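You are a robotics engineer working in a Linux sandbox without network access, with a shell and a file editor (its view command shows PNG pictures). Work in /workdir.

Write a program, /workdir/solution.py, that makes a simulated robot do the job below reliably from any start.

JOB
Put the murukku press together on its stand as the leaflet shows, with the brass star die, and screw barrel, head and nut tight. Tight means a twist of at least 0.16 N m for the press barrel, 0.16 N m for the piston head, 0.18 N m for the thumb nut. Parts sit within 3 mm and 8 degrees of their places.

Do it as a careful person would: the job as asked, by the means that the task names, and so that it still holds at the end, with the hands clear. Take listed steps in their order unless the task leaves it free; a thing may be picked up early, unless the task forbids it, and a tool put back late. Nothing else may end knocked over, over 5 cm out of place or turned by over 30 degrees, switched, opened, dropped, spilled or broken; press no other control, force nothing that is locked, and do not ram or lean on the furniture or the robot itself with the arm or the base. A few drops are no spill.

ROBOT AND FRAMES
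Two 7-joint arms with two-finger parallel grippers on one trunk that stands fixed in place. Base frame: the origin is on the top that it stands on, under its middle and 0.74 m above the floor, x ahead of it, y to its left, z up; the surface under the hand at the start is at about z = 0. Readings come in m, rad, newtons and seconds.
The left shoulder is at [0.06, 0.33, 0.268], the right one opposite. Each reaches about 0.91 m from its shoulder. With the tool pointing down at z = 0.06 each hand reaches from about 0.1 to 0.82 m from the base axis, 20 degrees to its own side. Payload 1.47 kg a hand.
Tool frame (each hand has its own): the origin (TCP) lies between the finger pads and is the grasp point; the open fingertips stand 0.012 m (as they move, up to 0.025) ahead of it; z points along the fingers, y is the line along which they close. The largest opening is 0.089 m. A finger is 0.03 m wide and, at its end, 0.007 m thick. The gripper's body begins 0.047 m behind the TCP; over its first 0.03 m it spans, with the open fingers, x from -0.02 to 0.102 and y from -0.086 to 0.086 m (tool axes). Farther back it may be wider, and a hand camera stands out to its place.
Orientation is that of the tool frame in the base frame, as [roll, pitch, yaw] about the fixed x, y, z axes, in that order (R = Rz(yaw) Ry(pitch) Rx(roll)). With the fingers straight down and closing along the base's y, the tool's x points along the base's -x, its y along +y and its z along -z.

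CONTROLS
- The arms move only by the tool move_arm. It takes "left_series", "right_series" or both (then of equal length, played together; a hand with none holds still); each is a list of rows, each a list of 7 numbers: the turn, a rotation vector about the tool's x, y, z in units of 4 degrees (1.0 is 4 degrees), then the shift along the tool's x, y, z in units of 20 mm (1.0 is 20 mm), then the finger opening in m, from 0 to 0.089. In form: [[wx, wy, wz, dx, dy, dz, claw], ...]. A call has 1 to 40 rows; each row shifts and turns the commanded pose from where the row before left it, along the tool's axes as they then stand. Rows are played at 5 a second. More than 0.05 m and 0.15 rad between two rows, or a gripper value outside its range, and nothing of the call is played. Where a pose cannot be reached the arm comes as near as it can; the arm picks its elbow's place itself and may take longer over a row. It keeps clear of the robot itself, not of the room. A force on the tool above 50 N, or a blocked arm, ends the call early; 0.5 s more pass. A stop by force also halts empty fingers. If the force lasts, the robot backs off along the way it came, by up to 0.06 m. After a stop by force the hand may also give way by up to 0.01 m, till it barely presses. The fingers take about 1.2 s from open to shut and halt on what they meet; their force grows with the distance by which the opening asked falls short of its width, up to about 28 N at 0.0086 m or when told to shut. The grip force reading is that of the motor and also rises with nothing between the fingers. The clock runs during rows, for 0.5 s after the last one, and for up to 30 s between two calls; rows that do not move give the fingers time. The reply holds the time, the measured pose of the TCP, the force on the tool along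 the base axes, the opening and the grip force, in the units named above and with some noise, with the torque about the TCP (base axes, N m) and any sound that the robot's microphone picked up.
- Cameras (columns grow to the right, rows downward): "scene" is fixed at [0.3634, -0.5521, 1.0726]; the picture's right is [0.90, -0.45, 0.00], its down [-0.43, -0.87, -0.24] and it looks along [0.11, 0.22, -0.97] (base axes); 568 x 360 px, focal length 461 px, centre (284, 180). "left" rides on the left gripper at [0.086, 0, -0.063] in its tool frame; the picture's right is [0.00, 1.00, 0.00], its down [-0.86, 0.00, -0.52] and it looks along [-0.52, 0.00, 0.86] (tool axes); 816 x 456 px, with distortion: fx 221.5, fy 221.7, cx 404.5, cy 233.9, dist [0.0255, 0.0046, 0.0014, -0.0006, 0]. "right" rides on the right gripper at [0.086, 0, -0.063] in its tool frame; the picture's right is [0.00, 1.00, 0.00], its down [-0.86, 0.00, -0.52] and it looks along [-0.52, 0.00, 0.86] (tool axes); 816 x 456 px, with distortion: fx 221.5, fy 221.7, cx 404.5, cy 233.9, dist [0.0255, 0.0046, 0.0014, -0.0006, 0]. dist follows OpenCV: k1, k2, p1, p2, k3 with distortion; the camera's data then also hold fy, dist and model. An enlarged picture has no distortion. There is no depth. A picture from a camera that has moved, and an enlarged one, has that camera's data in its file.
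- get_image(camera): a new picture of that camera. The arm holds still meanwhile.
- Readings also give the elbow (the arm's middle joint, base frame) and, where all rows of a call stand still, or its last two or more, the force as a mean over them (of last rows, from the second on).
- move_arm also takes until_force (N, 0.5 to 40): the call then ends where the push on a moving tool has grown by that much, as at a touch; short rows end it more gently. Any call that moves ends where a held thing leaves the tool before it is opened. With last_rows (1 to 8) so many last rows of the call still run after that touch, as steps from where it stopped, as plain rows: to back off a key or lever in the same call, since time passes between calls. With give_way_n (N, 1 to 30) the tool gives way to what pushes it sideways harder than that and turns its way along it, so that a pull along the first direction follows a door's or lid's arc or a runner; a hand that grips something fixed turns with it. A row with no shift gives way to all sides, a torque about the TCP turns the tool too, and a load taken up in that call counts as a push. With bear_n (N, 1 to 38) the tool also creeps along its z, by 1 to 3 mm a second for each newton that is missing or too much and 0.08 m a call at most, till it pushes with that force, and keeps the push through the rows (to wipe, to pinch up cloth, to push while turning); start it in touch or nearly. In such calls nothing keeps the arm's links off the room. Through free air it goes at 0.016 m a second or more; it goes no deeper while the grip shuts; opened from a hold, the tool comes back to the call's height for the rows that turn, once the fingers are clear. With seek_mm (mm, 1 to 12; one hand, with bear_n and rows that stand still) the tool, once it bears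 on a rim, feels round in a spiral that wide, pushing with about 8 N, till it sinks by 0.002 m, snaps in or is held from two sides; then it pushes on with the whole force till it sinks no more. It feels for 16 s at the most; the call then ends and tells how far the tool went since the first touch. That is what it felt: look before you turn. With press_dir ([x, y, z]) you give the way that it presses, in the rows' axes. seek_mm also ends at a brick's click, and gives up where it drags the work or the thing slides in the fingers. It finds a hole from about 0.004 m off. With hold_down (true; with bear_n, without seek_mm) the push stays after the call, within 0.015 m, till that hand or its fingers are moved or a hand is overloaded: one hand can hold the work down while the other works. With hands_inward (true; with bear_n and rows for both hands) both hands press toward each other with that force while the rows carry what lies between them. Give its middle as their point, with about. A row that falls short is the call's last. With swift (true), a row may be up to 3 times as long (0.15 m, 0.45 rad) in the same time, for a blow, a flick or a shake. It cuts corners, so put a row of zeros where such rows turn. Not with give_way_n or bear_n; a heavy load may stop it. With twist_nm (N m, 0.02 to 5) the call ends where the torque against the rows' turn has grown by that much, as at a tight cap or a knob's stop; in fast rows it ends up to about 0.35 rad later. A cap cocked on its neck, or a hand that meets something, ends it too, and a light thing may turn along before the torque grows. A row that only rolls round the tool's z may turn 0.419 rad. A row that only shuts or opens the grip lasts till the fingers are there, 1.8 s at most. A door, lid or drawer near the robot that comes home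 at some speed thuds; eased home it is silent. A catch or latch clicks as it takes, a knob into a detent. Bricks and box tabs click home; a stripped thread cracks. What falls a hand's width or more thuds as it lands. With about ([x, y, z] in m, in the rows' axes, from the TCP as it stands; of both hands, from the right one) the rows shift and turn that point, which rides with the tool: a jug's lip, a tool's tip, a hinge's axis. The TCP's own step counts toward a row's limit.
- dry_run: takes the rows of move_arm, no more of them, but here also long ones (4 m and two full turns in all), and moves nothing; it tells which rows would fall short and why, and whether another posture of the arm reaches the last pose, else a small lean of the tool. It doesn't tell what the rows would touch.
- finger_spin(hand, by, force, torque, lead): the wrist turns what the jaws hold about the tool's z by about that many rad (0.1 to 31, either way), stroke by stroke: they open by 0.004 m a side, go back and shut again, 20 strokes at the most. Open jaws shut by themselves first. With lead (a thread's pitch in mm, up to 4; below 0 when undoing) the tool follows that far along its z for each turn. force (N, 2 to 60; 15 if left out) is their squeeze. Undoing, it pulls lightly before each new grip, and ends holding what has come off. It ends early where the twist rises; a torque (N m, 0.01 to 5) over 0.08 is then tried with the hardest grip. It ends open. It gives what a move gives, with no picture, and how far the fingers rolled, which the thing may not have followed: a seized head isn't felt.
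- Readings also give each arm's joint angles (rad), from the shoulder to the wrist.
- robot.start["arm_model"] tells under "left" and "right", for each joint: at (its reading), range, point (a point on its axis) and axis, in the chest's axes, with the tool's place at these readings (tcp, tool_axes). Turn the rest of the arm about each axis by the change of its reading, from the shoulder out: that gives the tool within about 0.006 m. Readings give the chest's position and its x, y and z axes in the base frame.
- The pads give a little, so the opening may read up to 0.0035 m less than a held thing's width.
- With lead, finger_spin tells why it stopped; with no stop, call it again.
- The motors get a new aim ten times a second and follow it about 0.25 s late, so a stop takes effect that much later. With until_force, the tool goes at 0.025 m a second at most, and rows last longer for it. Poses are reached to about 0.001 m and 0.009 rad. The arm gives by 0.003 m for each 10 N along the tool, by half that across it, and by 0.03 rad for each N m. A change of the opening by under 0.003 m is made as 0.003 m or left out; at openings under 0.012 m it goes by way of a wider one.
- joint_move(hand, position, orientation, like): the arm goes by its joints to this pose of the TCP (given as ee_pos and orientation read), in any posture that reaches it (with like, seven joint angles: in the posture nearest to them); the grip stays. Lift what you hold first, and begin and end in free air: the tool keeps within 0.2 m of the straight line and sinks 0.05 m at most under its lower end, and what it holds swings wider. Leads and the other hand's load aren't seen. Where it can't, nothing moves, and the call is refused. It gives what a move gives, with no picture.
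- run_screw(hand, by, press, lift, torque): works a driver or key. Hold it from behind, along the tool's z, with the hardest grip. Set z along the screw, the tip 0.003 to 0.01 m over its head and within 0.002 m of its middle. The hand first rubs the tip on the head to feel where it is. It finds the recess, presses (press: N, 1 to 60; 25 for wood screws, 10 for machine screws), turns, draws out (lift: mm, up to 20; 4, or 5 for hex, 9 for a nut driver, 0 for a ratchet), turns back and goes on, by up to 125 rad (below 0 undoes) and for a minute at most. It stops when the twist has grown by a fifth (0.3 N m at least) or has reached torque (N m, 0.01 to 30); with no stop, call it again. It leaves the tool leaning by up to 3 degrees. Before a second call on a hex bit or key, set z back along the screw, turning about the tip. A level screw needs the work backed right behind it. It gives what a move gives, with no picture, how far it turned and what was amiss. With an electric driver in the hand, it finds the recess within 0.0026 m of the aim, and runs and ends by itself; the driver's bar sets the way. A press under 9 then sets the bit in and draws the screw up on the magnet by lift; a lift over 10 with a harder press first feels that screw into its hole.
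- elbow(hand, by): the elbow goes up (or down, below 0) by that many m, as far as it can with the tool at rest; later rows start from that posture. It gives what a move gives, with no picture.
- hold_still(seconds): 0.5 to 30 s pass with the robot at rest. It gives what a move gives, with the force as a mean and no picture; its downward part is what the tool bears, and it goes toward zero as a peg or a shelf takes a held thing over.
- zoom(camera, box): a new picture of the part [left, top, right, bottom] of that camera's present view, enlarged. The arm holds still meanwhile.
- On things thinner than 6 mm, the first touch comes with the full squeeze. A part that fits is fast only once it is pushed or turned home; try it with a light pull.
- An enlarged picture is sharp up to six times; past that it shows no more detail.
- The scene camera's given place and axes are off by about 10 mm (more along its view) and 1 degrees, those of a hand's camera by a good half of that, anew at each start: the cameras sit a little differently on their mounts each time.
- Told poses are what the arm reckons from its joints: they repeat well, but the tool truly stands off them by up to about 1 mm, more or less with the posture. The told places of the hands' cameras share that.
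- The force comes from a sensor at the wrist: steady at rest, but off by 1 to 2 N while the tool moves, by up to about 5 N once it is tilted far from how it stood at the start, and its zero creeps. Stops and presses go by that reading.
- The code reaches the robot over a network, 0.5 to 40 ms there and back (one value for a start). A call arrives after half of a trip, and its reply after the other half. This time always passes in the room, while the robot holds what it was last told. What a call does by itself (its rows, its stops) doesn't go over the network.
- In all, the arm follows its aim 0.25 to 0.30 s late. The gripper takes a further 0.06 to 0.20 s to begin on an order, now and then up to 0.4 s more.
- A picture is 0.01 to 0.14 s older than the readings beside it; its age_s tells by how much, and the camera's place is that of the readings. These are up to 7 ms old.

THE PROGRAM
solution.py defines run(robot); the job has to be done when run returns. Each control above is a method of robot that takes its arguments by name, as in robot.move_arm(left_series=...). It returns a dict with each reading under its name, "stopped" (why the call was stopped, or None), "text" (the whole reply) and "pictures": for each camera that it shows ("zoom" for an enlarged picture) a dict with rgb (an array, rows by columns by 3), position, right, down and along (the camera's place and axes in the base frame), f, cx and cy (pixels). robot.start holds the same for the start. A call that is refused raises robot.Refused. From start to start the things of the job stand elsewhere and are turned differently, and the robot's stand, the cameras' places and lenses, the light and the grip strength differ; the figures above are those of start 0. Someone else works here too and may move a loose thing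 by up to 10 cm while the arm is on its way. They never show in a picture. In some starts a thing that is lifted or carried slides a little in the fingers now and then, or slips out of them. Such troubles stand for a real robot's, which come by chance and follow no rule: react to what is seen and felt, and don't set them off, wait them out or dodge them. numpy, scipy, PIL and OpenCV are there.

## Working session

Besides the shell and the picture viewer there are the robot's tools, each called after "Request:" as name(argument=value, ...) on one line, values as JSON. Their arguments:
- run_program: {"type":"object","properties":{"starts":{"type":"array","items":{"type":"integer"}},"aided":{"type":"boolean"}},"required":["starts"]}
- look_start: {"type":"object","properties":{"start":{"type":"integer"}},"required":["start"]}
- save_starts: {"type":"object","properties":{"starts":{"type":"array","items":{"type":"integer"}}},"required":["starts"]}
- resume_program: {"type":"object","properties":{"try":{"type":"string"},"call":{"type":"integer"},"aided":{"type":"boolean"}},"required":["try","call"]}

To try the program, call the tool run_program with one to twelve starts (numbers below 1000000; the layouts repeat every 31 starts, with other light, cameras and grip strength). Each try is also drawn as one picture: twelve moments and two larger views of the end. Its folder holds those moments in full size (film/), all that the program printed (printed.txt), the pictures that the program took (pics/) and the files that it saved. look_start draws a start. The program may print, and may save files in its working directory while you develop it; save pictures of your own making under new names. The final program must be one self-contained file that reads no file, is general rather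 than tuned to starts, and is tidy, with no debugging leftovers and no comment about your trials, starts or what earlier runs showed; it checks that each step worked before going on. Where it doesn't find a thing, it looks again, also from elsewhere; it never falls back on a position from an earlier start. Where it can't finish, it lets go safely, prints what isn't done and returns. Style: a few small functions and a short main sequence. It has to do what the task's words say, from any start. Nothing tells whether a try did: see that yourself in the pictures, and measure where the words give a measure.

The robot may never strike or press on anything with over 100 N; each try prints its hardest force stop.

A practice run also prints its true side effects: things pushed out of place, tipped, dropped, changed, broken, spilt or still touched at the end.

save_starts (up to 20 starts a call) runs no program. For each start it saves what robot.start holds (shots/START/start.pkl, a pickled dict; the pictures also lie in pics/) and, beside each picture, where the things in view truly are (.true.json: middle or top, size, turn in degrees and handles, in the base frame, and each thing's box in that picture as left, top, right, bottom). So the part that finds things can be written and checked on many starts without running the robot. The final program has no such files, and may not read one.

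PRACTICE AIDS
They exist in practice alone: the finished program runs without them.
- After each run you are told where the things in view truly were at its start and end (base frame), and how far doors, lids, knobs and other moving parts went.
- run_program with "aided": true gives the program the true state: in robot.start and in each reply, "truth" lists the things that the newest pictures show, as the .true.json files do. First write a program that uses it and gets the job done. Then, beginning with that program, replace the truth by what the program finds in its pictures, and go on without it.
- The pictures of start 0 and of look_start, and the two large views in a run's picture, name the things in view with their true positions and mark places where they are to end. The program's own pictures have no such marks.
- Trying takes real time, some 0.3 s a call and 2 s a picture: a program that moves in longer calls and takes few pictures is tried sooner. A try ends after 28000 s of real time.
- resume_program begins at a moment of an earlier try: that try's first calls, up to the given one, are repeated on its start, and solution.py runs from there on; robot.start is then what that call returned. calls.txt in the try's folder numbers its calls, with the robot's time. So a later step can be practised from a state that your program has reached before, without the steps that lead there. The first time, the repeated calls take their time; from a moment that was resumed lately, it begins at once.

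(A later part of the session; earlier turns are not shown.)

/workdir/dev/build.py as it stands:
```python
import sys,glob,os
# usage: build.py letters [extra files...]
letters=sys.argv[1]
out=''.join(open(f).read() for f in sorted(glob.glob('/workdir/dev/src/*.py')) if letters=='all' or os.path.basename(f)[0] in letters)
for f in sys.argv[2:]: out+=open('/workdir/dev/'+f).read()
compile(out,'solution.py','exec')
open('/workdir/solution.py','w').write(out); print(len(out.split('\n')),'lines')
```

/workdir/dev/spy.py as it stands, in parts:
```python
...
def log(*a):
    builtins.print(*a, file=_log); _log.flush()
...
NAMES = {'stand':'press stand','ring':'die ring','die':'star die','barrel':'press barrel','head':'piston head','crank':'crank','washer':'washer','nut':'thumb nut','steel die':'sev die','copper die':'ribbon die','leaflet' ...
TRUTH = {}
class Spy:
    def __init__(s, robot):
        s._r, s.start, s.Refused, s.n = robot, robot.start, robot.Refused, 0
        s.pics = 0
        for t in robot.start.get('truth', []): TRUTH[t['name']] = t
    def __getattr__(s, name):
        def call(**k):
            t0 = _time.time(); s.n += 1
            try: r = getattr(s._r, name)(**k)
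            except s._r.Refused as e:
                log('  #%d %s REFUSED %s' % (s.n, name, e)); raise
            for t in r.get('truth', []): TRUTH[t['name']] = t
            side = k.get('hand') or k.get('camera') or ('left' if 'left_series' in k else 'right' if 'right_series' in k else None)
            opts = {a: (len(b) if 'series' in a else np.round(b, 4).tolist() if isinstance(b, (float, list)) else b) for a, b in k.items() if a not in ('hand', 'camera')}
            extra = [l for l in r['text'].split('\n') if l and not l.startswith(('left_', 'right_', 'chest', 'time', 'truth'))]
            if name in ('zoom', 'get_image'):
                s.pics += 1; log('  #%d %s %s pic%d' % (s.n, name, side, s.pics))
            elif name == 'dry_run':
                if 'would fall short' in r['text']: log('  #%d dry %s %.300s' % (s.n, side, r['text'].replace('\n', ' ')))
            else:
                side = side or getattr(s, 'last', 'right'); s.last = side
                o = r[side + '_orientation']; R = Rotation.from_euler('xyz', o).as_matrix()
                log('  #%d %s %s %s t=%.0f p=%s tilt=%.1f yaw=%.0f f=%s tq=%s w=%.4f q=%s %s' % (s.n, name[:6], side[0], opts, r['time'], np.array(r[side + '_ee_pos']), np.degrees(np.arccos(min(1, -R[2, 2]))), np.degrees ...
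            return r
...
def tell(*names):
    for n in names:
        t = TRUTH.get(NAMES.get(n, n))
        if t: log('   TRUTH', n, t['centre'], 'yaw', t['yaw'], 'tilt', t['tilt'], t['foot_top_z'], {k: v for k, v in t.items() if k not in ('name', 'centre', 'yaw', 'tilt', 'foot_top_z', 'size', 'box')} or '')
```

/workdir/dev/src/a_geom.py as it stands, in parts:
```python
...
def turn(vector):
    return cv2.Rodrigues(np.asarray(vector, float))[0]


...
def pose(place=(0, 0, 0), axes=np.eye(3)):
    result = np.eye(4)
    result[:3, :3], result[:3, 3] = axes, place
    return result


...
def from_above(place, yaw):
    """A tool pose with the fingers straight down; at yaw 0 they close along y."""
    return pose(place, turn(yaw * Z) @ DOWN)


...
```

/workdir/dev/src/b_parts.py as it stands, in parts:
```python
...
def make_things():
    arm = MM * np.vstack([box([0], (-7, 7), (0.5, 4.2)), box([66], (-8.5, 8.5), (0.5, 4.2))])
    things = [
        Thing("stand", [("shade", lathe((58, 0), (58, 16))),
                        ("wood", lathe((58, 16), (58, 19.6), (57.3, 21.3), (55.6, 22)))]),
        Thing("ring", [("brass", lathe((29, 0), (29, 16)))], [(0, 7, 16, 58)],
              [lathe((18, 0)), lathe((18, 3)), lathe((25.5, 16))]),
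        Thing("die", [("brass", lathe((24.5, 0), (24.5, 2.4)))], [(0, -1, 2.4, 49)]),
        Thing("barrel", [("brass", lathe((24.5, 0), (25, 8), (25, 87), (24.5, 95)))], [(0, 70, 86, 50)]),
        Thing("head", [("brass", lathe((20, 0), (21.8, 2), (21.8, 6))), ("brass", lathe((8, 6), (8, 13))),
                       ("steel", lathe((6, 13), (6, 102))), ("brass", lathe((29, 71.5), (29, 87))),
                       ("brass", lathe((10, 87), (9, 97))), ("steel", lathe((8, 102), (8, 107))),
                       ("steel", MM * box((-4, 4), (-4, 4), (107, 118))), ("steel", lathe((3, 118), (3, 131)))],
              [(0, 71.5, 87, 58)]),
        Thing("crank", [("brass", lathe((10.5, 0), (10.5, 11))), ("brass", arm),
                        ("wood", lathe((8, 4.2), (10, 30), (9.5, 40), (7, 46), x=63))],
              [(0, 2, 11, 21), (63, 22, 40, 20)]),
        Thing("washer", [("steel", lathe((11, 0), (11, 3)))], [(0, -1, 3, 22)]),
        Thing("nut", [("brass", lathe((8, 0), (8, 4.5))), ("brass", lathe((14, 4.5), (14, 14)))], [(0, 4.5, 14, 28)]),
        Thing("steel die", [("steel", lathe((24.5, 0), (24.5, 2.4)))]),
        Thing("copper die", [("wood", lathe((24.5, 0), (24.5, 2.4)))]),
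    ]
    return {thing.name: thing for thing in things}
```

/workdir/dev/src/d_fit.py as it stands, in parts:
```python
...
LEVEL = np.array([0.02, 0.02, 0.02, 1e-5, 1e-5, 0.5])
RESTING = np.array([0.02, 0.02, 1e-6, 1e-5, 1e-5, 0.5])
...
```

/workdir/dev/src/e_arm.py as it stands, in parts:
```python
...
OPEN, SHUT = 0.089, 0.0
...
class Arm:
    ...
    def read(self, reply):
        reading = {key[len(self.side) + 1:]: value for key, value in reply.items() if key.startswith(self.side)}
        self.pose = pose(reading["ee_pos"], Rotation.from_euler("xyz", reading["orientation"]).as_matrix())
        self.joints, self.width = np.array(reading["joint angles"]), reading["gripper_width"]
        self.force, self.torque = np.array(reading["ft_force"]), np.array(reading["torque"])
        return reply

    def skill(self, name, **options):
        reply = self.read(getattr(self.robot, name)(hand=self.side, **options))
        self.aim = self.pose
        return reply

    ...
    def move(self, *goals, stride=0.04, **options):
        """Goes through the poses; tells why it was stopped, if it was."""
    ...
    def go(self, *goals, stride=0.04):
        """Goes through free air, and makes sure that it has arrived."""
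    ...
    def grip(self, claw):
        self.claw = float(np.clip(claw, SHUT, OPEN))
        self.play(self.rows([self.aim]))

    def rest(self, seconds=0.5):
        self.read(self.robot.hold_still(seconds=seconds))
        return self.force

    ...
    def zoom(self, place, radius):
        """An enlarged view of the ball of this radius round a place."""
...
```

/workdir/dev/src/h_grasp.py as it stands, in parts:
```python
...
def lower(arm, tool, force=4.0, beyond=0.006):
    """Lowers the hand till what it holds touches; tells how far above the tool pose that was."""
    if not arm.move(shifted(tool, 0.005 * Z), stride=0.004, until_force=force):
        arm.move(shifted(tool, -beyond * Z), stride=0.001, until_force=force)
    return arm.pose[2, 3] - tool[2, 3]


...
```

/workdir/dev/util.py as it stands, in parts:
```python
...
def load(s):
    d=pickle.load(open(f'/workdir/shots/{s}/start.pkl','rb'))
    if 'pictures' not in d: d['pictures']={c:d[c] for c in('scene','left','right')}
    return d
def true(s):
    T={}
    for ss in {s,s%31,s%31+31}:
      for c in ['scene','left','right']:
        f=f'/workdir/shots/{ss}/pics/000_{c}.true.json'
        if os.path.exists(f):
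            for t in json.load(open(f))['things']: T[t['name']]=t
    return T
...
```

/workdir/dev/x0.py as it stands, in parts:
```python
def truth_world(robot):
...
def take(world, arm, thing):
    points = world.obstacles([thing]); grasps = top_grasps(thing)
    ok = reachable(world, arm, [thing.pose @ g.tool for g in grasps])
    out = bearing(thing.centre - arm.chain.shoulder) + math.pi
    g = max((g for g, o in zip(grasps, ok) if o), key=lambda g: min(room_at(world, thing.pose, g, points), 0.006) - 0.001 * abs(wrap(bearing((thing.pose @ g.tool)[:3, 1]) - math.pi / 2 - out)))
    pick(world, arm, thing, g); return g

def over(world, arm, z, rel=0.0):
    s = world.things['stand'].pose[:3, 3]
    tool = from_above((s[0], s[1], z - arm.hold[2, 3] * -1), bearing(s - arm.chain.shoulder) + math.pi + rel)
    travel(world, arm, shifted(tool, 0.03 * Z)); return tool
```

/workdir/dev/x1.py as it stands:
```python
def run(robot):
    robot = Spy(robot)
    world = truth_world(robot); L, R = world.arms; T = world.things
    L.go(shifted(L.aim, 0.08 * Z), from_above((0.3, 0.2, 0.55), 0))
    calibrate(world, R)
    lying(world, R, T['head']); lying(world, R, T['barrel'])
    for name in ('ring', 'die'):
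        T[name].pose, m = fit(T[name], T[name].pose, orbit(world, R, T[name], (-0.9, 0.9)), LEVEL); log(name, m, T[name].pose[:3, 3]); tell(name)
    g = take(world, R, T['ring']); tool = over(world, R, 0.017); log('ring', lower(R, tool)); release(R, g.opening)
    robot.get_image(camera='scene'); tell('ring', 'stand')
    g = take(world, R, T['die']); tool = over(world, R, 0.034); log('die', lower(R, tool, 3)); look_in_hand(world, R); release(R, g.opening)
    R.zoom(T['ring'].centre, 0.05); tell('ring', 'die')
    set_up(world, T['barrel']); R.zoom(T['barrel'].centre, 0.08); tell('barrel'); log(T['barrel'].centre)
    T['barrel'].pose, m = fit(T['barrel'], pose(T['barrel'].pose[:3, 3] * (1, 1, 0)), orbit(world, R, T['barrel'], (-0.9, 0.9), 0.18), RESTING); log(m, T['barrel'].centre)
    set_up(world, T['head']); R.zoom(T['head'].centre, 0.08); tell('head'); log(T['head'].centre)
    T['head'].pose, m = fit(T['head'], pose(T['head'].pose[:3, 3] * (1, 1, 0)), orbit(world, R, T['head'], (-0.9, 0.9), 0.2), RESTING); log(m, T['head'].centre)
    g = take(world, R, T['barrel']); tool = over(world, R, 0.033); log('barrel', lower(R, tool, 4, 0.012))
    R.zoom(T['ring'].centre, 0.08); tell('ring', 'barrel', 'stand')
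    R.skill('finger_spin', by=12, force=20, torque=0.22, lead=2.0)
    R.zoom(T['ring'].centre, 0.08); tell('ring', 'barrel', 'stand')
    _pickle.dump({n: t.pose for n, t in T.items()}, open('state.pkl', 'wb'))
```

View /workdir/runs/012_start28/film.png

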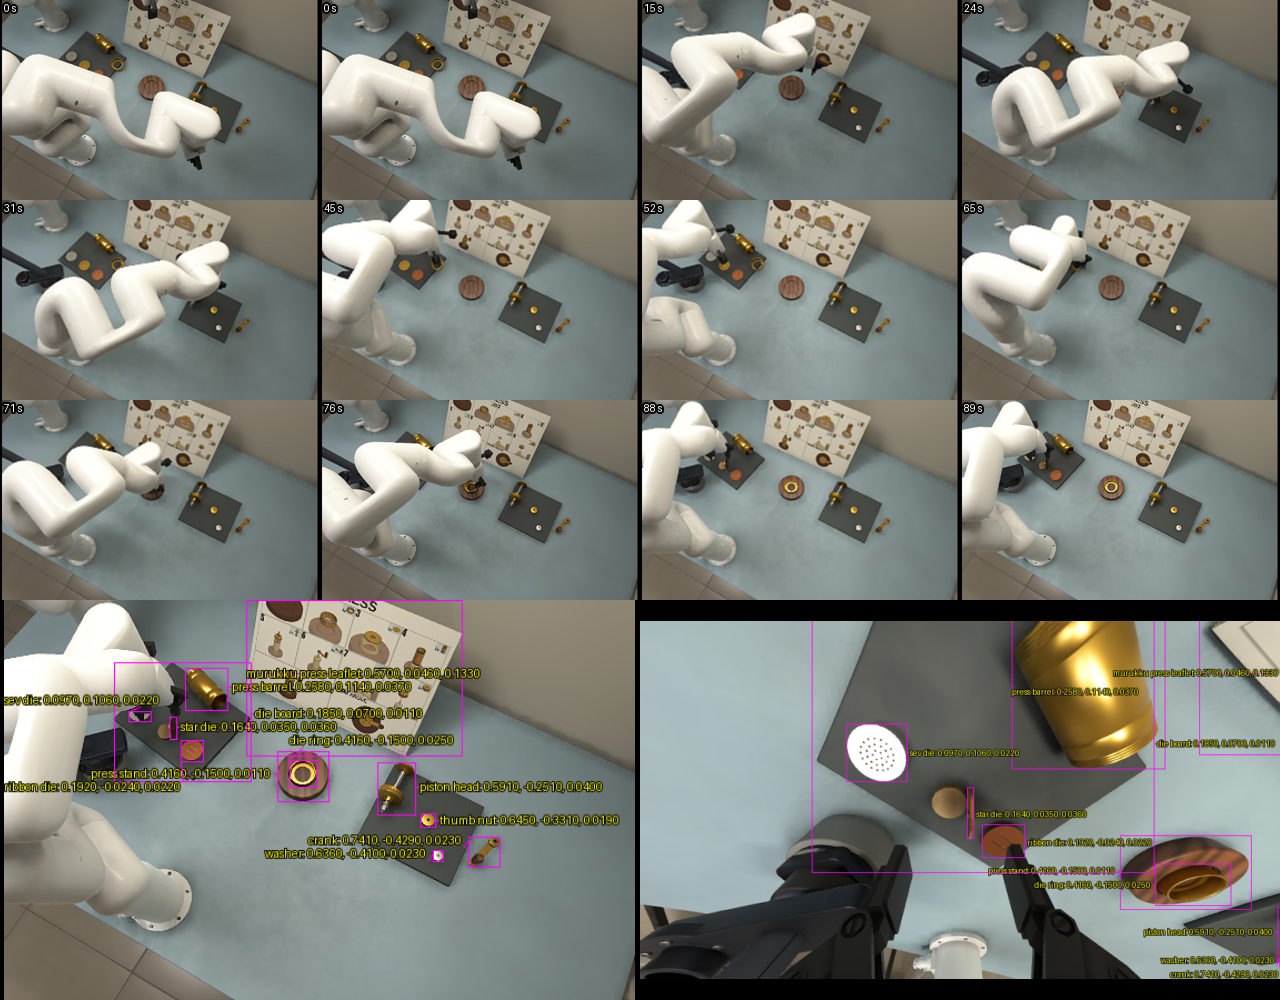

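```bash
cd /workdir; sed -i 's/\[(0, -1, 2.4, 49)\]/[(0, -3.5, 2.4, 49)]/; s/\[(0, -1, 3, 22)\]/[(0, -3, 3, 22)]/' dev/src/b_parts.py
python - <<'E'
p='/workdir/dev/x1.py'
s=open(p).read()
s=s.replace("(-0.9, 0.9)), LEVEL); log","(-0.9, 0.9)), RESTING); log").replace("    for name in ('ring', 'die'):\n","    for name in ('ring', 'die'):\n        T[name].pose[2, 3] = 0.012 if name == 'ring' else 0.021\n").replace("over(world, R, 0.034)","over(world, R, 0.036)")
open(p,'w').write(s)
p='/workdir/dev/spy.py'
s=open(p).read()
s=s.replace("if 'joints allow' not in e)[:600]","if 'joints allow' not in e).replace('the force on the tool changed by as much as was asked','FORCE')[:700]")
s=s.replace("opts = {a: (len(b)","opts = {a.replace('left_series', 'n').replace('right_series', 'n'): (len(b)")
open(p,'w').write(s)
E
python dev/build.py abcdefh spy.py x0.py x1.py
```

```text
917 lines
```

Request:
run_program(starts=[28], aided=true)

```text
start 28: the program crashed; ended at 184 s after 118 calls; force stops 0; side effects: none; picture: runs/013_start28/film.png
truly, at the start (base frame, m): press stand middle [0.416, -0.15, 0.011], turned -102.0 degrees; die ring middle [0.297, 0.003, 0.02], turned -178.0 degrees; star die middle [0.152, 0.039, 0.022], turned -53.0 degrees; crank middle [0.741, -0.429, 0.023], turned -155.0 degrees; washer middle [0.636, -0.41, 0.023], turned -45.0 degrees; press barrel middle [0.265, 0.115, 0.037], turned -125.0 degrees; piston head middle [0.591, -0.251, 0.04], turned 43.0 degrees; thumb nut middle [0.645, -0.331, 0.019], turned -148.0 degrees; murukku press leaflet middle [0.57, 0.046, 0.133], turned -44.0 degrees; crank board middle [0.633, -0.329, 0.011], turned -45.0 degrees; ribbon die middle [0.2, -0.025, 0.022], turned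 -53.0 degrees; die board middle [0.192, 0.069, 0.011], turned -53.0 degrees
truly, at the end (base frame, m): press stand middle [0.416, -0.15, 0.011], turned -102.0 degrees; die ring middle [0.417, -0.15, 0.025], turned 147.0 degrees; star die middle [0.416, -0.149, 0.021], turned -100.0 degrees; crank middle [0.741, -0.429, 0.023], turned -155.0 degrees; washer middle [0.636, -0.41, 0.023], turned -45.0 degrees; press barrel middle [0.319, -0.079, 0.048], turned -168.0 degrees; piston head middle [0.412, -0.289, 0.065], turned -106.0 degrees; thumb nut middle [0.645, -0.331, 0.019], turned -148.0 degrees; murukku press leaflet middle [0.57, 0.046, 0.133], turned -44.0 degrees; ribbon die middle [0.2, -0.025, 0.022], turned -53.0 degrees; die board middle [0.192, 0.069, 0.011], turned -53.0 degrees; sev die middle [0.104, 0.102, 0.022], turned -53.0 degrees; crank board middle [0.633, -0.329, 0.011], turned -45.0 degrees
Traceback (most recent call last):
  File "solution.py", line 912, in run
    g = take(world, R, T['barrel']); tool = over(world, R, 0.033); log('barrel', lower(R, tool, 4, 0.012))
  File "solution.py", line 888, in take
    pick(world, arm, thing, g); return g
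    ~~~~^^^^^^^^^^^^^^^^^^^^^^
  File "solution.py", line 758, in pick
    raise Trouble(f"the fingers missed the {thing.name}")
<run_path>.Trouble: the fingers missed the barrel
```

```bash
cd /workdir; sed -n '/#55/,$p' runs/013_start28/log.txt | cut -c1-700 | sed 's/ q=\[[^]]*\]//'
```

```text
  #55 move_a r {'n': 10, 'until_force': 6} t=83 p=[0.1518 0.0388 0.0404] tilt=0.1 yaw=-104 f=[ 0.5  0.1 -0.3] tq=[-0.02  0.07 -0.01] w=0.0648 
  #56 move_a r {'n': 1} t=85 p=[0.1517 0.0387 0.0408] tilt=0.1 yaw=-104 f=[ 0.7  0.3 -0.1] tq=[-0.05  0.1   0.  ] w=0.0487 
  #57 move_a r {'n': 5} t=86 p=[0.1523 0.0385 0.0812] tilt=0.1 yaw=-104 f=[ 0.6 -0.1 -0.6] tq=[ 0.    0.08 -0.01] w=0.0487 
  #59 move_a r {'n': 17} t=90 p=[ 0.4167 -0.15    0.0858] tilt=0.2 yaw=-153 f=[ 0.4  0.2 -0.1] tq=[-0.03  0.06  0.  ] w=0.0487 
  #60 move_a r {'n': 7, 'until_force': 3} t=92 p=[ 0.4161 -0.1496  0.0602] tilt=0.1 yaw=-153 f=[ 0.5  0.4 -0.3] tq=[-0.06  0.08 -0.01] w=0.0487 
  #61 move_a r {'n': 11, 'until_force': 3} t=94 p=[ 0.4165 -0.1496  0.0571] tilt=0.1 yaw=-153 f=[0.  0.2 0.6] tq=[-0.05  0.03  0.  ] w=0.0487 stopped in row 6 (right hand): FORCE; the commanded pose now lies on the row's line, as far along as the tool got
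die 0.00162926947634702
  #62 zoom right pic15
  #63 move_a r {'n': 1} t=95 p=[ 0.4165 -0.1497  0.057 ] tilt=0.1 yaw=-153 f=[0.2 0.2 0.1] tq=[-0.03  0.02  0.  ] w=0.0648 
  #64 move_a r {'n': 5} t=97 p=[ 0.4163 -0.1498  0.127 ] tilt=0.2 yaw=-153 f=[0.6 0.3 0.1] tq=[-0.05  0.09 -0.01] w=0.0645 
  #65 zoom right pic16
   TRUTH ring [0.417, -0.15, 0.025] yaw 147.0 tilt 0 [0.017, 0.033] 
   TRUTH die [0.416, -0.149, 0.021] yaw -100.0 tilt 0 [0.02, 0.023] 
  #67 move_a r {'n': 20} t=102 p=[0.3139 0.036  0.0909] tilt=49.9 yaw=-62 f=[ 0.6 -0.2 -0.3] tq=[0.03 0.05 0.01] w=0.0648 
  #68 move_a r {'n': 1} t=103 p=[0.3029 0.0547 0.0723] tilt=49.9 yaw=-62 f=[ 0.6  0.1 -0.3] tq=[0.01 0.04 0.03] w=0.0648 
  #69 move_a r {'n': 1} t=104 p=[0.2998 0.0543 0.0719] tilt=50.3 yaw=-61 f=[ 0.9 -0.1 -0.2] tq=[0.02 0.07 0.05] w=0.0648 
  #70 move_a r {'n': 11, 'until_force': 6} t=106 p=[0.284  0.0806 0.0463] tilt=50.3 yaw=-61 f=[ 1.   0.  -0.3] tq=[0.03 0.09 0.07] w=0.0648 
  #71 move_a r {'n': 1} t=108 p=[0.2837 0.0801 0.0463] tilt=50.4 yaw=-62 f=[-0.9  0.6  0.3] tq=[0.04 0.13 0.09] w=0.0496 
  #72 move_a r {'n': 4} t=110 p=[0.2833 0.0798 0.0856] tilt=50.2 yaw=-62 f=[ 0.7 -0.1 -2.7] tq=[-0.05  0.01  0.03] w=0.0496 
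  #74 move_a r {'n': 21} t=114 p=[ 0.3784 -0.0282  0.117 ] tilt=39.9 yaw=0 f=[ 0.7  0.2 -2.1] tq=[-0.02  0.15 -0.03] w=0.0496 
  #75 move_a r {'n': 1} t=115 p=[ 0.3792 -0.0281  0.1174] tilt=40.1 yaw=-0 f=[ 0.7 -0.2 -2.1] tq=[0.04 0.14 0.02] w=0.0496 
  #76 zoom right pic17
  #77 move_a r {'n': 1} t=116 p=[ 0.3794 -0.0275  0.108 ] tilt=40.1 yaw=-0 f=[ 0.6  0.2 -2. ] tq=[-0.02  0.14 -0.03] w=0.0496 
  #78 move_a r {'n': 4, 'until_force': 4.0} t=117 p=[ 0.38   -0.0278  0.093 ] tilt=40.2 yaw=-0 f=[ 0.6  0.1 -2.2] tq=[ 0.    0.12 -0.02] w=0.0496 
  #79 move_a r {'n': 12, 'until_force': 4.0} t=120 p=[ 0.3797 -0.0279  0.0881] tilt=40.1 yaw=-0 f=[ 0.6 -0.1 -2.1] tq=[0.02 0.14 0.  ] w=0.0496 stopped in row 9 (right hand): FORCE; the commanded pose now lies on the row's line, as far along as the tool got
  #80 move_a r {'n': 1} t=121 p=[ 0.3798 -0.0279  0.0882] tilt=40.1 yaw=-0 f=[0.6 0.1 0.4] tq=[-0.01  0.12 -0.02] w=0.0663 
  #81 move_a r {'n': 5} t=122 p=[ 0.3338 -0.0278  0.1411] tilt=40.1 yaw=-0 f=[1.  0.4 0.5] tq=[-0.03  0.17 -0.05] w=0.0663 
  #82 zoom right pic18
   TRUTH barrel [0.388, -0.028, 0.048] yaw -169.0 tilt 0 [0.0, 0.095] 
[ 0.388  -0.0281  0.0478]
  #84 move_a r {'n': 30} t=129 p=[ 0.3876 -0.0278  0.1798] tilt=0.4 yaw=171 f=[ 0.7  0.4 -0.2] tq=[-0.07  0.09 -0.01] w=0.0663 
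  #85 zoom right pic19
  #87 move_a r {'n': 20} t=134 p=[ 0.3878 -0.0277  0.1799] tilt=0.1 yaw=-86 f=[ 0.4  0.2 -0.1] tq=[-0.04  0.07 -0.01] w=0.0663 
  #88 zoom right pic20
0.7 [ 0.3881 -0.0279  0.0475]
  #90 move_a r {'n': 37} t=142 p=[ 0.5403 -0.2984  0.1028] tilt=43.0 yaw=43 f=[0.8 0.5 0.2] tq=[-0.07  0.1   0.  ] w=0.0744 
  #91 move_a r {'n': 1} t=143 p=[ 0.5553 -0.2849  0.0817] tilt=43.0 yaw=44 f=[0.9 0.2 0.1] tq=[-0.03  0.1   0.03] w=0.0744 
  #92 move_a r {'n': 11, 'until_force': 6} t=146 p=[ 0.5752 -0.2659  0.0523] tilt=43.0 yaw=44 f=[ 1.   0.5 -0.1] tq=[-0.05  0.09  0.  ] w=0.0744 
  #93 move_a r {'n': 1} t=148 p=[ 0.5752 -0.2664  0.0526] tilt=43.0 yaw=44 f=[0.8 0.5 0.4] tq=[-0.05  0.1   0.  ] w=0.0580 
  #94 move_a r {'n': 4} t=149 p=[ 0.5743 -0.2662  0.0919] tilt=42.9 yaw=43 f=[ 1.1  0.2 -2.5] tq=[-0.09  0.19  0.04] w=0.0580 
  #96 move_a r {'n': 32} t=156 p=[ 0.4114 -0.2961  0.1183] tilt=39.8 yaw=-105 f=[ 1.1  0.3 -2.8] tq=[-0.06  0.1   0.06] w=0.0580 
  #97 zoom right pic21
  #98 move_a r {'n': 1} t=157 p=[ 0.4112 -0.2965  0.1086] tilt=39.8 yaw=-105 f=[ 0.7  0.3 -2.6] tq=[-0.07  0.08  0.05] w=0.0580 
  #99 move_a r {'n': 4, 'until_force': 4.0} t=158 p=[ 0.4112 -0.2961  0.0942] tilt=39.7 yaw=-105 f=[ 0.9  0.1 -2.9] tq=[-0.03  0.1   0.07] w=0.0580 
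  #100 move_a r {'n': 12, 'until_force': 4.0} t=160 p=[ 0.4112 -0.2961  0.0906] tilt=39.7 yaw=-105 f=[ 0.9  0.4 -2.9] tq=[-0.05  0.1   0.06] w=0.0580 stopped in row 7 (right hand): FORCE; the commanded pose now lies on the row's line, as far along as the tool got
  #101 move_a r {'n': 1} t=161 p=[ 0.4112 -0.2961  0.0907] tilt=39.7 yaw=-105 f=[ 0.9  0.6 -0.2] tq=[-0.06  0.09  0.05] w=0.0735 
  #102 move_a r {'n': 5} t=163 p=[ 0.3997 -0.34    0.1442] tilt=39.7 yaw=-105 f=[ 0.9  0.5 -0.3] tq=[-0.02  0.08  0.05] w=0.0735 
  #103 zoom right pic22
   TRUTH head [0.412, -0.289, 0.065] yaw -106.0 tilt 0 [0.0, 0.131] 
[ 0.413  -0.2891  0.0681]
  #105 move_a r {'n': 20} t=168 p=[ 0.4126 -0.2894  0.2001] tilt=0.5 yaw=135 f=[ 0.6  0.5 -0.2] tq=[-0.09  0.1  -0.01] w=0.0735 
  #106 zoom right pic23
  #108 move_a r {'n': 17} t=172 p=[ 0.4127 -0.2894  0.1998] tilt=0.3 yaw=-122 f=[ 0.7  0.2 -0.1] tq=[-0.04  0.1  -0.01] w=0.0735 
  #109 zoom right pic24
0.762589928057554 [ 0.4121 -0.2888  0.0655]
  #111 move_a r {'n': 10} t=175 p=[ 0.3871 -0.0283  0.1626] tilt=0.3 yaw=-137 f=[ 0.5  0.4 -0.3] tq=[-0.07  0.09 -0.02] w=0.0657 
  #112 move_a r {'n': 1} t=176 p=[ 0.3868 -0.0282  0.1322] tilt=0.3 yaw=-137 f=[ 0.6  0.3 -0.4] tq=[-0.05  0.09 -0.01] w=0.0657 
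  #113 move_a r {'n': 1} t=176 p=[ 0.389  -0.0275  0.1334] tilt=0.2 yaw=-138 f=[ 0.7  0.3 -0.1] tq=[-0.05  0.11 -0.01] w=0.0657 
  #114 move_a r {'n': 11, 'until_force': 6} t=179 p=[ 0.3886 -0.0278  0.0933] tilt=0.2 yaw=-138 f=[0.5 0.3 0. ] tq=[-0.05  0.08 -0.01] w=0.0657 
  #115 move_a r {'n': 1} t=181 p=[ 0.3884 -0.0278  0.0935] tilt=0.2 yaw=-138 f=[ 0.5  0.2 -0.1] tq=[-0.04  0.09 -0.01] w=0.0000 
  #116 move_a r {'n': 1} t=182 p=[ 0.3884 -0.0279  0.0934] tilt=0.2 yaw=-138 f=[ 0.5  0.3 -0.2] tq=[-0.06  0.09 -0.01] w=0.0660 
  #117 move_a r {'n': 2} t=183 p=[ 0.3888 -0.0274  0.1637] tilt=0.3 yaw=-138 f=[0.9 0.4 0.1] tq=[-0.07  0.13 -0.01] w=0.0660 
  #118 move_a r {'n': 1} t=184 p=[ 0.3879 -0.0283  0.1629] tilt=0.4 yaw=-138 f=[ 0.6  0.3 -0.1] tq=[-0.06  0.1  -0.01] w=0.0660 
```

```bash
cd /workdir; cat >> dev/x0.py <<'E'

def resumed(robot, start, eye=None):
    log('keys', list(robot.start.keys()), list(robot.start.get('pictures', {})))
    old = _pickle.load(open('/workdir/shots/%d/start.pkl' % start, 'rb'))
    now = dict(robot.start); robot.start = old
    import json
    for c in ('left', 'right', 'scene'):
        for t in json.load(open('/workdir/shots/%d/pics/000_%s.true.json' % (start, c)))['things']: TRUTH.setdefault(t['name'], t)
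    robot.get_image(camera='right')
    world = truth_world(robot)
    r = robot.hold_still(seconds=0.5)
    for arm in world.arms: arm.read(r); arm.aim = arm.pose; arm.claw = min(OPEN, arm.width)
    if eye is not None: world.arms[1].eye.error = pose(eye[:3], turn(eye[3:]))
    return world
E
cat > dev/x2.py <<'E'

def run(robot):
    robot = Spy(robot)
    world = resumed(robot, 28, [-0.0007,-0.0062,-0.006,0.0003,0.0057,0.0005]); L, R = world.arms; T = world.things
    T['barrel'].pose = pose((0.319, -0.079, 0)); T['head'].pose = pose((0.4121, -0.2888, 0)); T['stand'].pose = pose((0.4164, -0.1499, 0)); T['ring'].pose = pose((0.4164, -0.1499, 0.017)); T['die'].pose = None
    def see(*n):
        R.zoom(T['ring'].centre + 0.04 * Z, 0.08); robot.get_image(camera='scene'); tell(*n)
    g = take(world, R, T['barrel']); tool = over(world, R, 0.033); log('barrel', lower(R, tool, 4, 0.012))
    see('ring', 'barrel', 'stand')
    R.skill('finger_spin', by=12, force=20, torque=0.22, lead=2.0)
    see('ring', 'barrel', 'stand')
    R.skill('finger_spin', by=12, force=20, torque=0.22, lead=2.0)
    see('ring', 'barrel', 'stand')
E
python dev/build.py abcdefh spy.py x0.py x2.py
```

```text
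921 lines
```

Request:
resume_program(try="013_start28", call=118, aided=true)

```text
start 28: the program crashed; ended at 185 s after 3 calls; force stops 0; side effects: none; picture: runs/014_start28/film.png
truly, at the start (base frame, m): press stand middle [0.416, -0.15, 0.011], turned -102.0 degrees; die ring middle [0.297, 0.003, 0.02], turned -178.0 degrees; star die middle [0.152, 0.039, 0.022], turned -53.0 degrees; crank middle [0.741, -0.429, 0.023], turned -155.0 degrees; washer middle [0.636, -0.41, 0.023], turned -45.0 degrees; press barrel middle [0.265, 0.115, 0.037], turned -125.0 degrees; piston head middle [0.591, -0.251, 0.04], turned 43.0 degrees; thumb nut middle [0.645, -0.331, 0.019], turned -148.0 degrees; murukku press leaflet middle [0.57, 0.046, 0.133], turned -44.0 degrees; crank board middle [0.633, -0.329, 0.011], turned -45.0 degrees; ribbon die middle [0.2, -0.025, 0.022], turned -53.0 degrees; die board middle [0.192, 0.069, 0.011], turned -53.0 degrees
truly, at the end (base frame, m): press stand middle [0.416, -0.15, 0.011], turned -102.0 degrees; die ring middle [0.417, -0.15, 0.025], turned 147.0 degrees; star die middle [0.416, -0.149, 0.021], turned -100.0 degrees; crank middle [0.741, -0.429, 0.023], turned -155.0 degrees; washer middle [0.636, -0.41, 0.023], turned -45.0 degrees; press barrel middle [0.319, -0.079, 0.048], turned -168.0 degrees; piston head middle [0.412, -0.289, 0.065], turned -106.0 degrees; thumb nut middle [0.645, -0.331, 0.019], turned -148.0 degrees; murukku press leaflet middle [0.57, 0.046, 0.133], turned -44.0 degrees; ribbon die middle [0.2, -0.025, 0.022], turned -53.0 degrees; die board middle [0.192, 0.069, 0.011], turned -53.0 degrees; sev die middle [0.104, 0.102, 0.022], turned -53.0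 degrees; crank board middle [0.633, -0.329, 0.011], turned -45.0 degrees
Traceback (most recent call last):
  File "solution.py", line 911, in run
    world = resumed(robot, 28, [-0.0007,-0.0062,-0.006,0.0003,0.0057,0.0005]); L, R = world.arms; T = world.things
  File "solution.py", line 904, in resumed
    r = robot.hold_still(seconds=0.5)
  File "solution.py", line 818, in call
    o = r[side + '_orientation']; R = Rotation.from_euler('xyz', o).as_matrix()
          ~~~~~^~~~~~~~~~~~~~~~
TypeError: unsupported operand type(s) for +: 'function' and 'str'
```

```bash
cd /workdir; cat > dev/lg.sh <<'E'
#!/bin/bash
# usage: lg.sh [run] [from-pattern] [width]
d=${1:-$(ls /workdir/runs | tail -1)}; [ "$d" = - ] && d=$(ls /workdir/runs | tail -1)
sed -n "/${2:-.}/,\$p" /workdir/runs/$d*/log.txt | sed 's/ q=\[[^]]*\]//; s/; the commanded pose now lies on the row.s line, as far along as the tool got//; s/move_a /mv /; s/  */ /g' | grep -v -e ' zoom ' -e ' get_image ' | cut -c1-${3:-900}
E
chmod +x dev/lg.sh; dev/lg.sh
```

```text
keys ['stopped', 'text', 'time', 'left_ee_pos', 'left_orientation', 'left_ft_force', 'left_torque', 'left_gripper_width', 'left_gripper_force', 'left_joint angles', 'left_elbow', 'right_ee_pos', 'right_orientation', 'right_ft_force', 'right_torque', 'right_gripper_width', 'right_gripper_force', 'right_joint angles', 'right_elbow', "right joints allow a turn about the tool's z of", 'chest position', 'chest axes', 'truth', 'pictures', 'arm_model'] []
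```

```bash
cd /workdir; sed -i "s/s.pics = 0/s.pics = 0; s.last = 'right'/" dev/spy.py; sed -i "s/    log('keys'.*//" dev/x0.py; python dev/build.py abcdefh spy.py x0.py x2.py
```

```text
921 lines
```

Request:
resume_program(try="013_start28", call=118, aided=true)

```text
start 28: the program ran to its end; ended at 296 s after 21 calls; force stops 0; side effects: none; picture: runs/015_start28/film.png
truly, at the start (base frame, m): press stand middle [0.416, -0.15, 0.011], turned -102.0 degrees; die ring middle [0.297, 0.003, 0.02], turned -178.0 degrees; star die middle [0.152, 0.039, 0.022], turned -53.0 degrees; crank middle [0.741, -0.429, 0.023], turned -155.0 degrees; washer middle [0.636, -0.41, 0.023], turned -45.0 degrees; press barrel middle [0.265, 0.115, 0.037], turned -125.0 degrees; piston head middle [0.591, -0.251, 0.04], turned 43.0 degrees; thumb nut middle [0.645, -0.331, 0.019], turned -148.0 degrees; murukku press leaflet middle [0.57, 0.046, 0.133], turned -44.0 degrees; crank board middle [0.633, -0.329, 0.011], turned -45.0 degrees; ribbon die middle [0.2, -0.025, 0.022], turned -53.0 degrees; die board middle [0.192, 0.069, 0.011], turned -53.0 degrees
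truly, at the end (base frame, m): press stand middle [0.416, -0.15, 0.011], turned -103.0 degrees; die ring middle [0.416, -0.151, 0.025], turned -166.0 degrees; star die middle [0.415, -0.151, 0.021], turned -53.0 degrees; crank middle [0.741, -0.429, 0.023], turned -155.0 degrees; washer middle [0.636, -0.41, 0.023], turned -45.0 degrees; press barrel middle [0.416, -0.151, 0.07], turned -121.0 degrees; piston head middle [0.412, -0.289, 0.065], turned -106.0 degrees; thumb nut middle [0.645, -0.331, 0.019], turned -148.0 degrees; murukku press leaflet middle [0.57, 0.046, 0.133], turned -44.0 degrees; ribbon die middle [0.2, -0.025, 0.022], turned -53.0 degrees; crank board middle [0.633, -0.329, 0.011], turned -45.0 degrees; die board middle [0.192, 0.069, 0.011], turned -53.0 degrees; sev die middle [0.104, 0.102, 0.022], turned -53.0 degrees
```

```bash
cd /workdir; dev/lg.sh
```

```text
 #3 hold_s r {'seconds': 0.5} t=185 p=[ 0.388 -0.0285 0.1628] tilt=0.4 yaw=-138 f=[ 0.6 0.5 -0.2] tq=[-0.09 0.09 -0.02] w=0.0660 
 #5 mv r {'n': 5} t=187 p=[ 0.3185 -0.0788 0.1624] tilt=0.4 yaw=-135 f=[ 0.6 0.5 -0.1] tq=[-0.09 0.09 0. ] w=0.0660 
 #6 mv r {'n': 1} t=188 p=[ 0.3182 -0.0788 0.1327] tilt=0.2 yaw=-135 f=[ 0.6 0.6 -0.1] tq=[-0.11 0.09 -0.01] w=0.0660 
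 #7 mv r {'n': 11, 'until_force': 6} t=190 p=[ 0.3189 -0.0792 0.0926] tilt=0.3 yaw=-135 f=[0.8 0.3 0.2] tq=[-0.05 0.12 -0.01] w=0.0660 
 #8 mv r {'n': 1} t=192 p=[ 0.3192 -0.0793 0.0928] tilt=0.2 yaw=-135 f=[ 1.2 -0.1 0.2] tq=[-0.03 0.19 -0.01] w=0.0499 
 #9 mv r {'n': 5} t=194 p=[ 0.3191 -0.0786 0.133 ] tilt=0.3 yaw=-135 f=[ 0.7 0.3 -2.3] tq=[-0.06 0.09 -0.02] w=0.0499 
 #11 mv r {'n': 8} t=196 p=[ 0.4157 -0.1506 0.1559] tilt=0.3 yaw=-153 f=[ 0.5 0.4 -2.3] tq=[-0.07 0.08 -0.01] w=0.0499 
 #12 mv r {'n': 7, 'until_force': 4} t=198 p=[ 0.4161 -0.1499 0.1312] tilt=0.3 yaw=-153 f=[ 0.5 0.2 -2.4] tq=[-0.04 0.09 -0.01] w=0.0499 
 #13 mv r {'n': 17, 'until_force': 4} t=201 p=[ 0.4156 -0.1499 0.1222] tilt=0.1 yaw=-153 f=[ 0.1 -0.4 -1.9] tq=[-0.05 0.17 0.01] w=0.0499 stopped in row 10 (right hand): FORCE
barrel -0.003621288467691469
 TRUTH ring [0.416, -0.15, 0.025] yaw 147.0 tilt 0 [0.017, 0.033] 
 TRUTH barrel [0.416, -0.15, 0.076] yaw 173.0 tilt 0 [0.029, 0.124] 
 TRUTH stand [0.416, -0.15, 0.011] yaw -102.0 tilt 0 [0.0, 0.022] 
 #16 finger r {'by': 12, 'force': 20, 'torque': 0.22, 'lead': 2.0} t=243 p=[ 0.416 -0.1505 0.1183] tilt=0.4 yaw=59 f=[ 0.6 0.1 -0.1] tq=[-0.03 0.1 -0.01] w=0.0744 fingers rolled: 12.008 | strokes: 5
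 TRUTH ring [0.415, -0.151, 0.025] yaw 21.0 tilt 0 [0.017, 0.033] 
 TRUTH barrel [0.415, -0.151, 0.073] yaw -154.0 tilt 0 [0.026, 0.121] 
 TRUTH stand [0.416, -0.15, 0.011] yaw -102.0 tilt 0 [0.0, 0.022] 
 #19 finger r {'by': 12, 'force': 20, 'torque': 0.22, 'lead': 2.0} t=296 p=[ 0.4165 -0.1509 0.1159] tilt=0.6 yaw=91 f=[0.6 0.4 0. ] tq=[-0.07 0.09 -0.01] w=0.0744 fingers rolled: 12.008 | strokes: 5
 TRUTH ring [0.416, -0.151, 0.025] yaw -166.0 tilt 0 [0.017, 0.033] 
 TRUTH barrel [0.416, -0.151, 0.07] yaw -121.0 tilt 0 [0.023, 0.118] 
 TRUTH stand [0.416, -0.15, 0.011] yaw -103.0 tilt 0 [0.0, 0.022] 
```

```bash
cd /workdir; tail -2 runs/015_start28/calls.txt; cat > dev/x2.py <<'E'

def yaws(*n): log('      yaws', [(k, TRUTH[NAMES[k]]['yaw'], TRUTH[NAMES[k]]['centre']) for k in n])
def run(robot):
    robot = Spy(robot)
    world = resumed(robot, 28, [-0.0007,-0.0062,-0.006,0.0003,0.0057,0.0005]); L, R = world.arms; T = world.things
    c = np.array([0.4158, -0.1508, 0.1158]); yaw0 = math.radians(-153 + 50)
    R.claw = 0.07
    R.go(from_above(c, math.radians(91)), from_above(c, math.radians(160)), from_above(c, yaw0))
    R.grip(SHUT); robot.get_image(camera='right'); yaws('ring', 'barrel', 'stand')
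    yaw = yaw0
    for depth in (0.0, 0.003, 0.006, 0.009):
        R.move(from_above(c - depth * Z, yaw), stride=0.001); R.rest()
        for k in range(5):
            yaw -= math.radians(5)
            R.move(from_above(c - depth * Z, yaw)); yaws('ring', 'barrel', 'stand')
    R.move(from_above(c - 0.007 * Z, yaw))
    for k in range(10):
        yaw += math.radians(3)
        R.move(from_above(c - depth * Z, yaw)); yaws('ring', 'barrel', 'stand')
E
python dev/build.py abcdefh spy.py x0.py x2.py
```

```text
138 295.7 s zoom
139 295.7 s get_image
927 lines
```

Request:
resume_program(try="015_start28", call=139, aided=true)

```text
start 28: the program ran to its end; ended at 336 s after 45 calls; force stops 0; side effects: press barrel is still touched; picture: runs/016_start28/film.png
truly, at the start (base frame, m): press stand middle [0.416, -0.15, 0.011], turned -102.0 degrees; die ring middle [0.297, 0.003, 0.02], turned -178.0 degrees; star die middle [0.152, 0.039, 0.022], turned -53.0 degrees; crank middle [0.741, -0.429, 0.023], turned -155.0 degrees; washer middle [0.636, -0.41, 0.023], turned -45.0 degrees; press barrel middle [0.265, 0.115, 0.037], turned -125.0 degrees; piston head middle [0.591, -0.251, 0.04], turned 43.0 degrees; thumb nut middle [0.645, -0.331, 0.019], turned -148.0 degrees; murukku press leaflet middle [0.57, 0.046, 0.133], turned -44.0 degrees; crank board middle [0.633, -0.329, 0.011], turned -45.0 degrees; ribbon die middle [0.2, -0.025, 0.022], turned -53.0 degrees; die board middle [0.192, 0.069, 0.011], turned -53.0 degrees
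truly, at the end (base frame, m): press stand middle [0.416, -0.15, 0.011], turned -103.0 degrees; die ring middle [0.416, -0.15, 0.025], turned 150.0 degrees; star die middle [0.416, -0.149, 0.021], turned -97.0 degrees; crank middle [0.741, -0.429, 0.023], turned -155.0 degrees; washer middle [0.636, -0.41, 0.023], turned -45.0 degrees; press barrel middle [0.416, -0.15, 0.07], turned 177.0 degrees; piston head middle [0.412, -0.289, 0.065], turned -106.0 degrees; thumb nut middle [0.645, -0.331, 0.019], turned -148.0 degrees; murukku press leaflet middle [0.57, 0.046, 0.133], turned -44.0 degrees; ribbon die middle [0.2, -0.025, 0.022], turned -53.0 degrees; crank board middle [0.633, -0.329, 0.011], turned -45.0 degrees; die board middle [0.192, 0.069, 0.011], turned -53.0 degrees; sev die middle [0.104, 0.102, 0.022], turned -53.0 degrees
```

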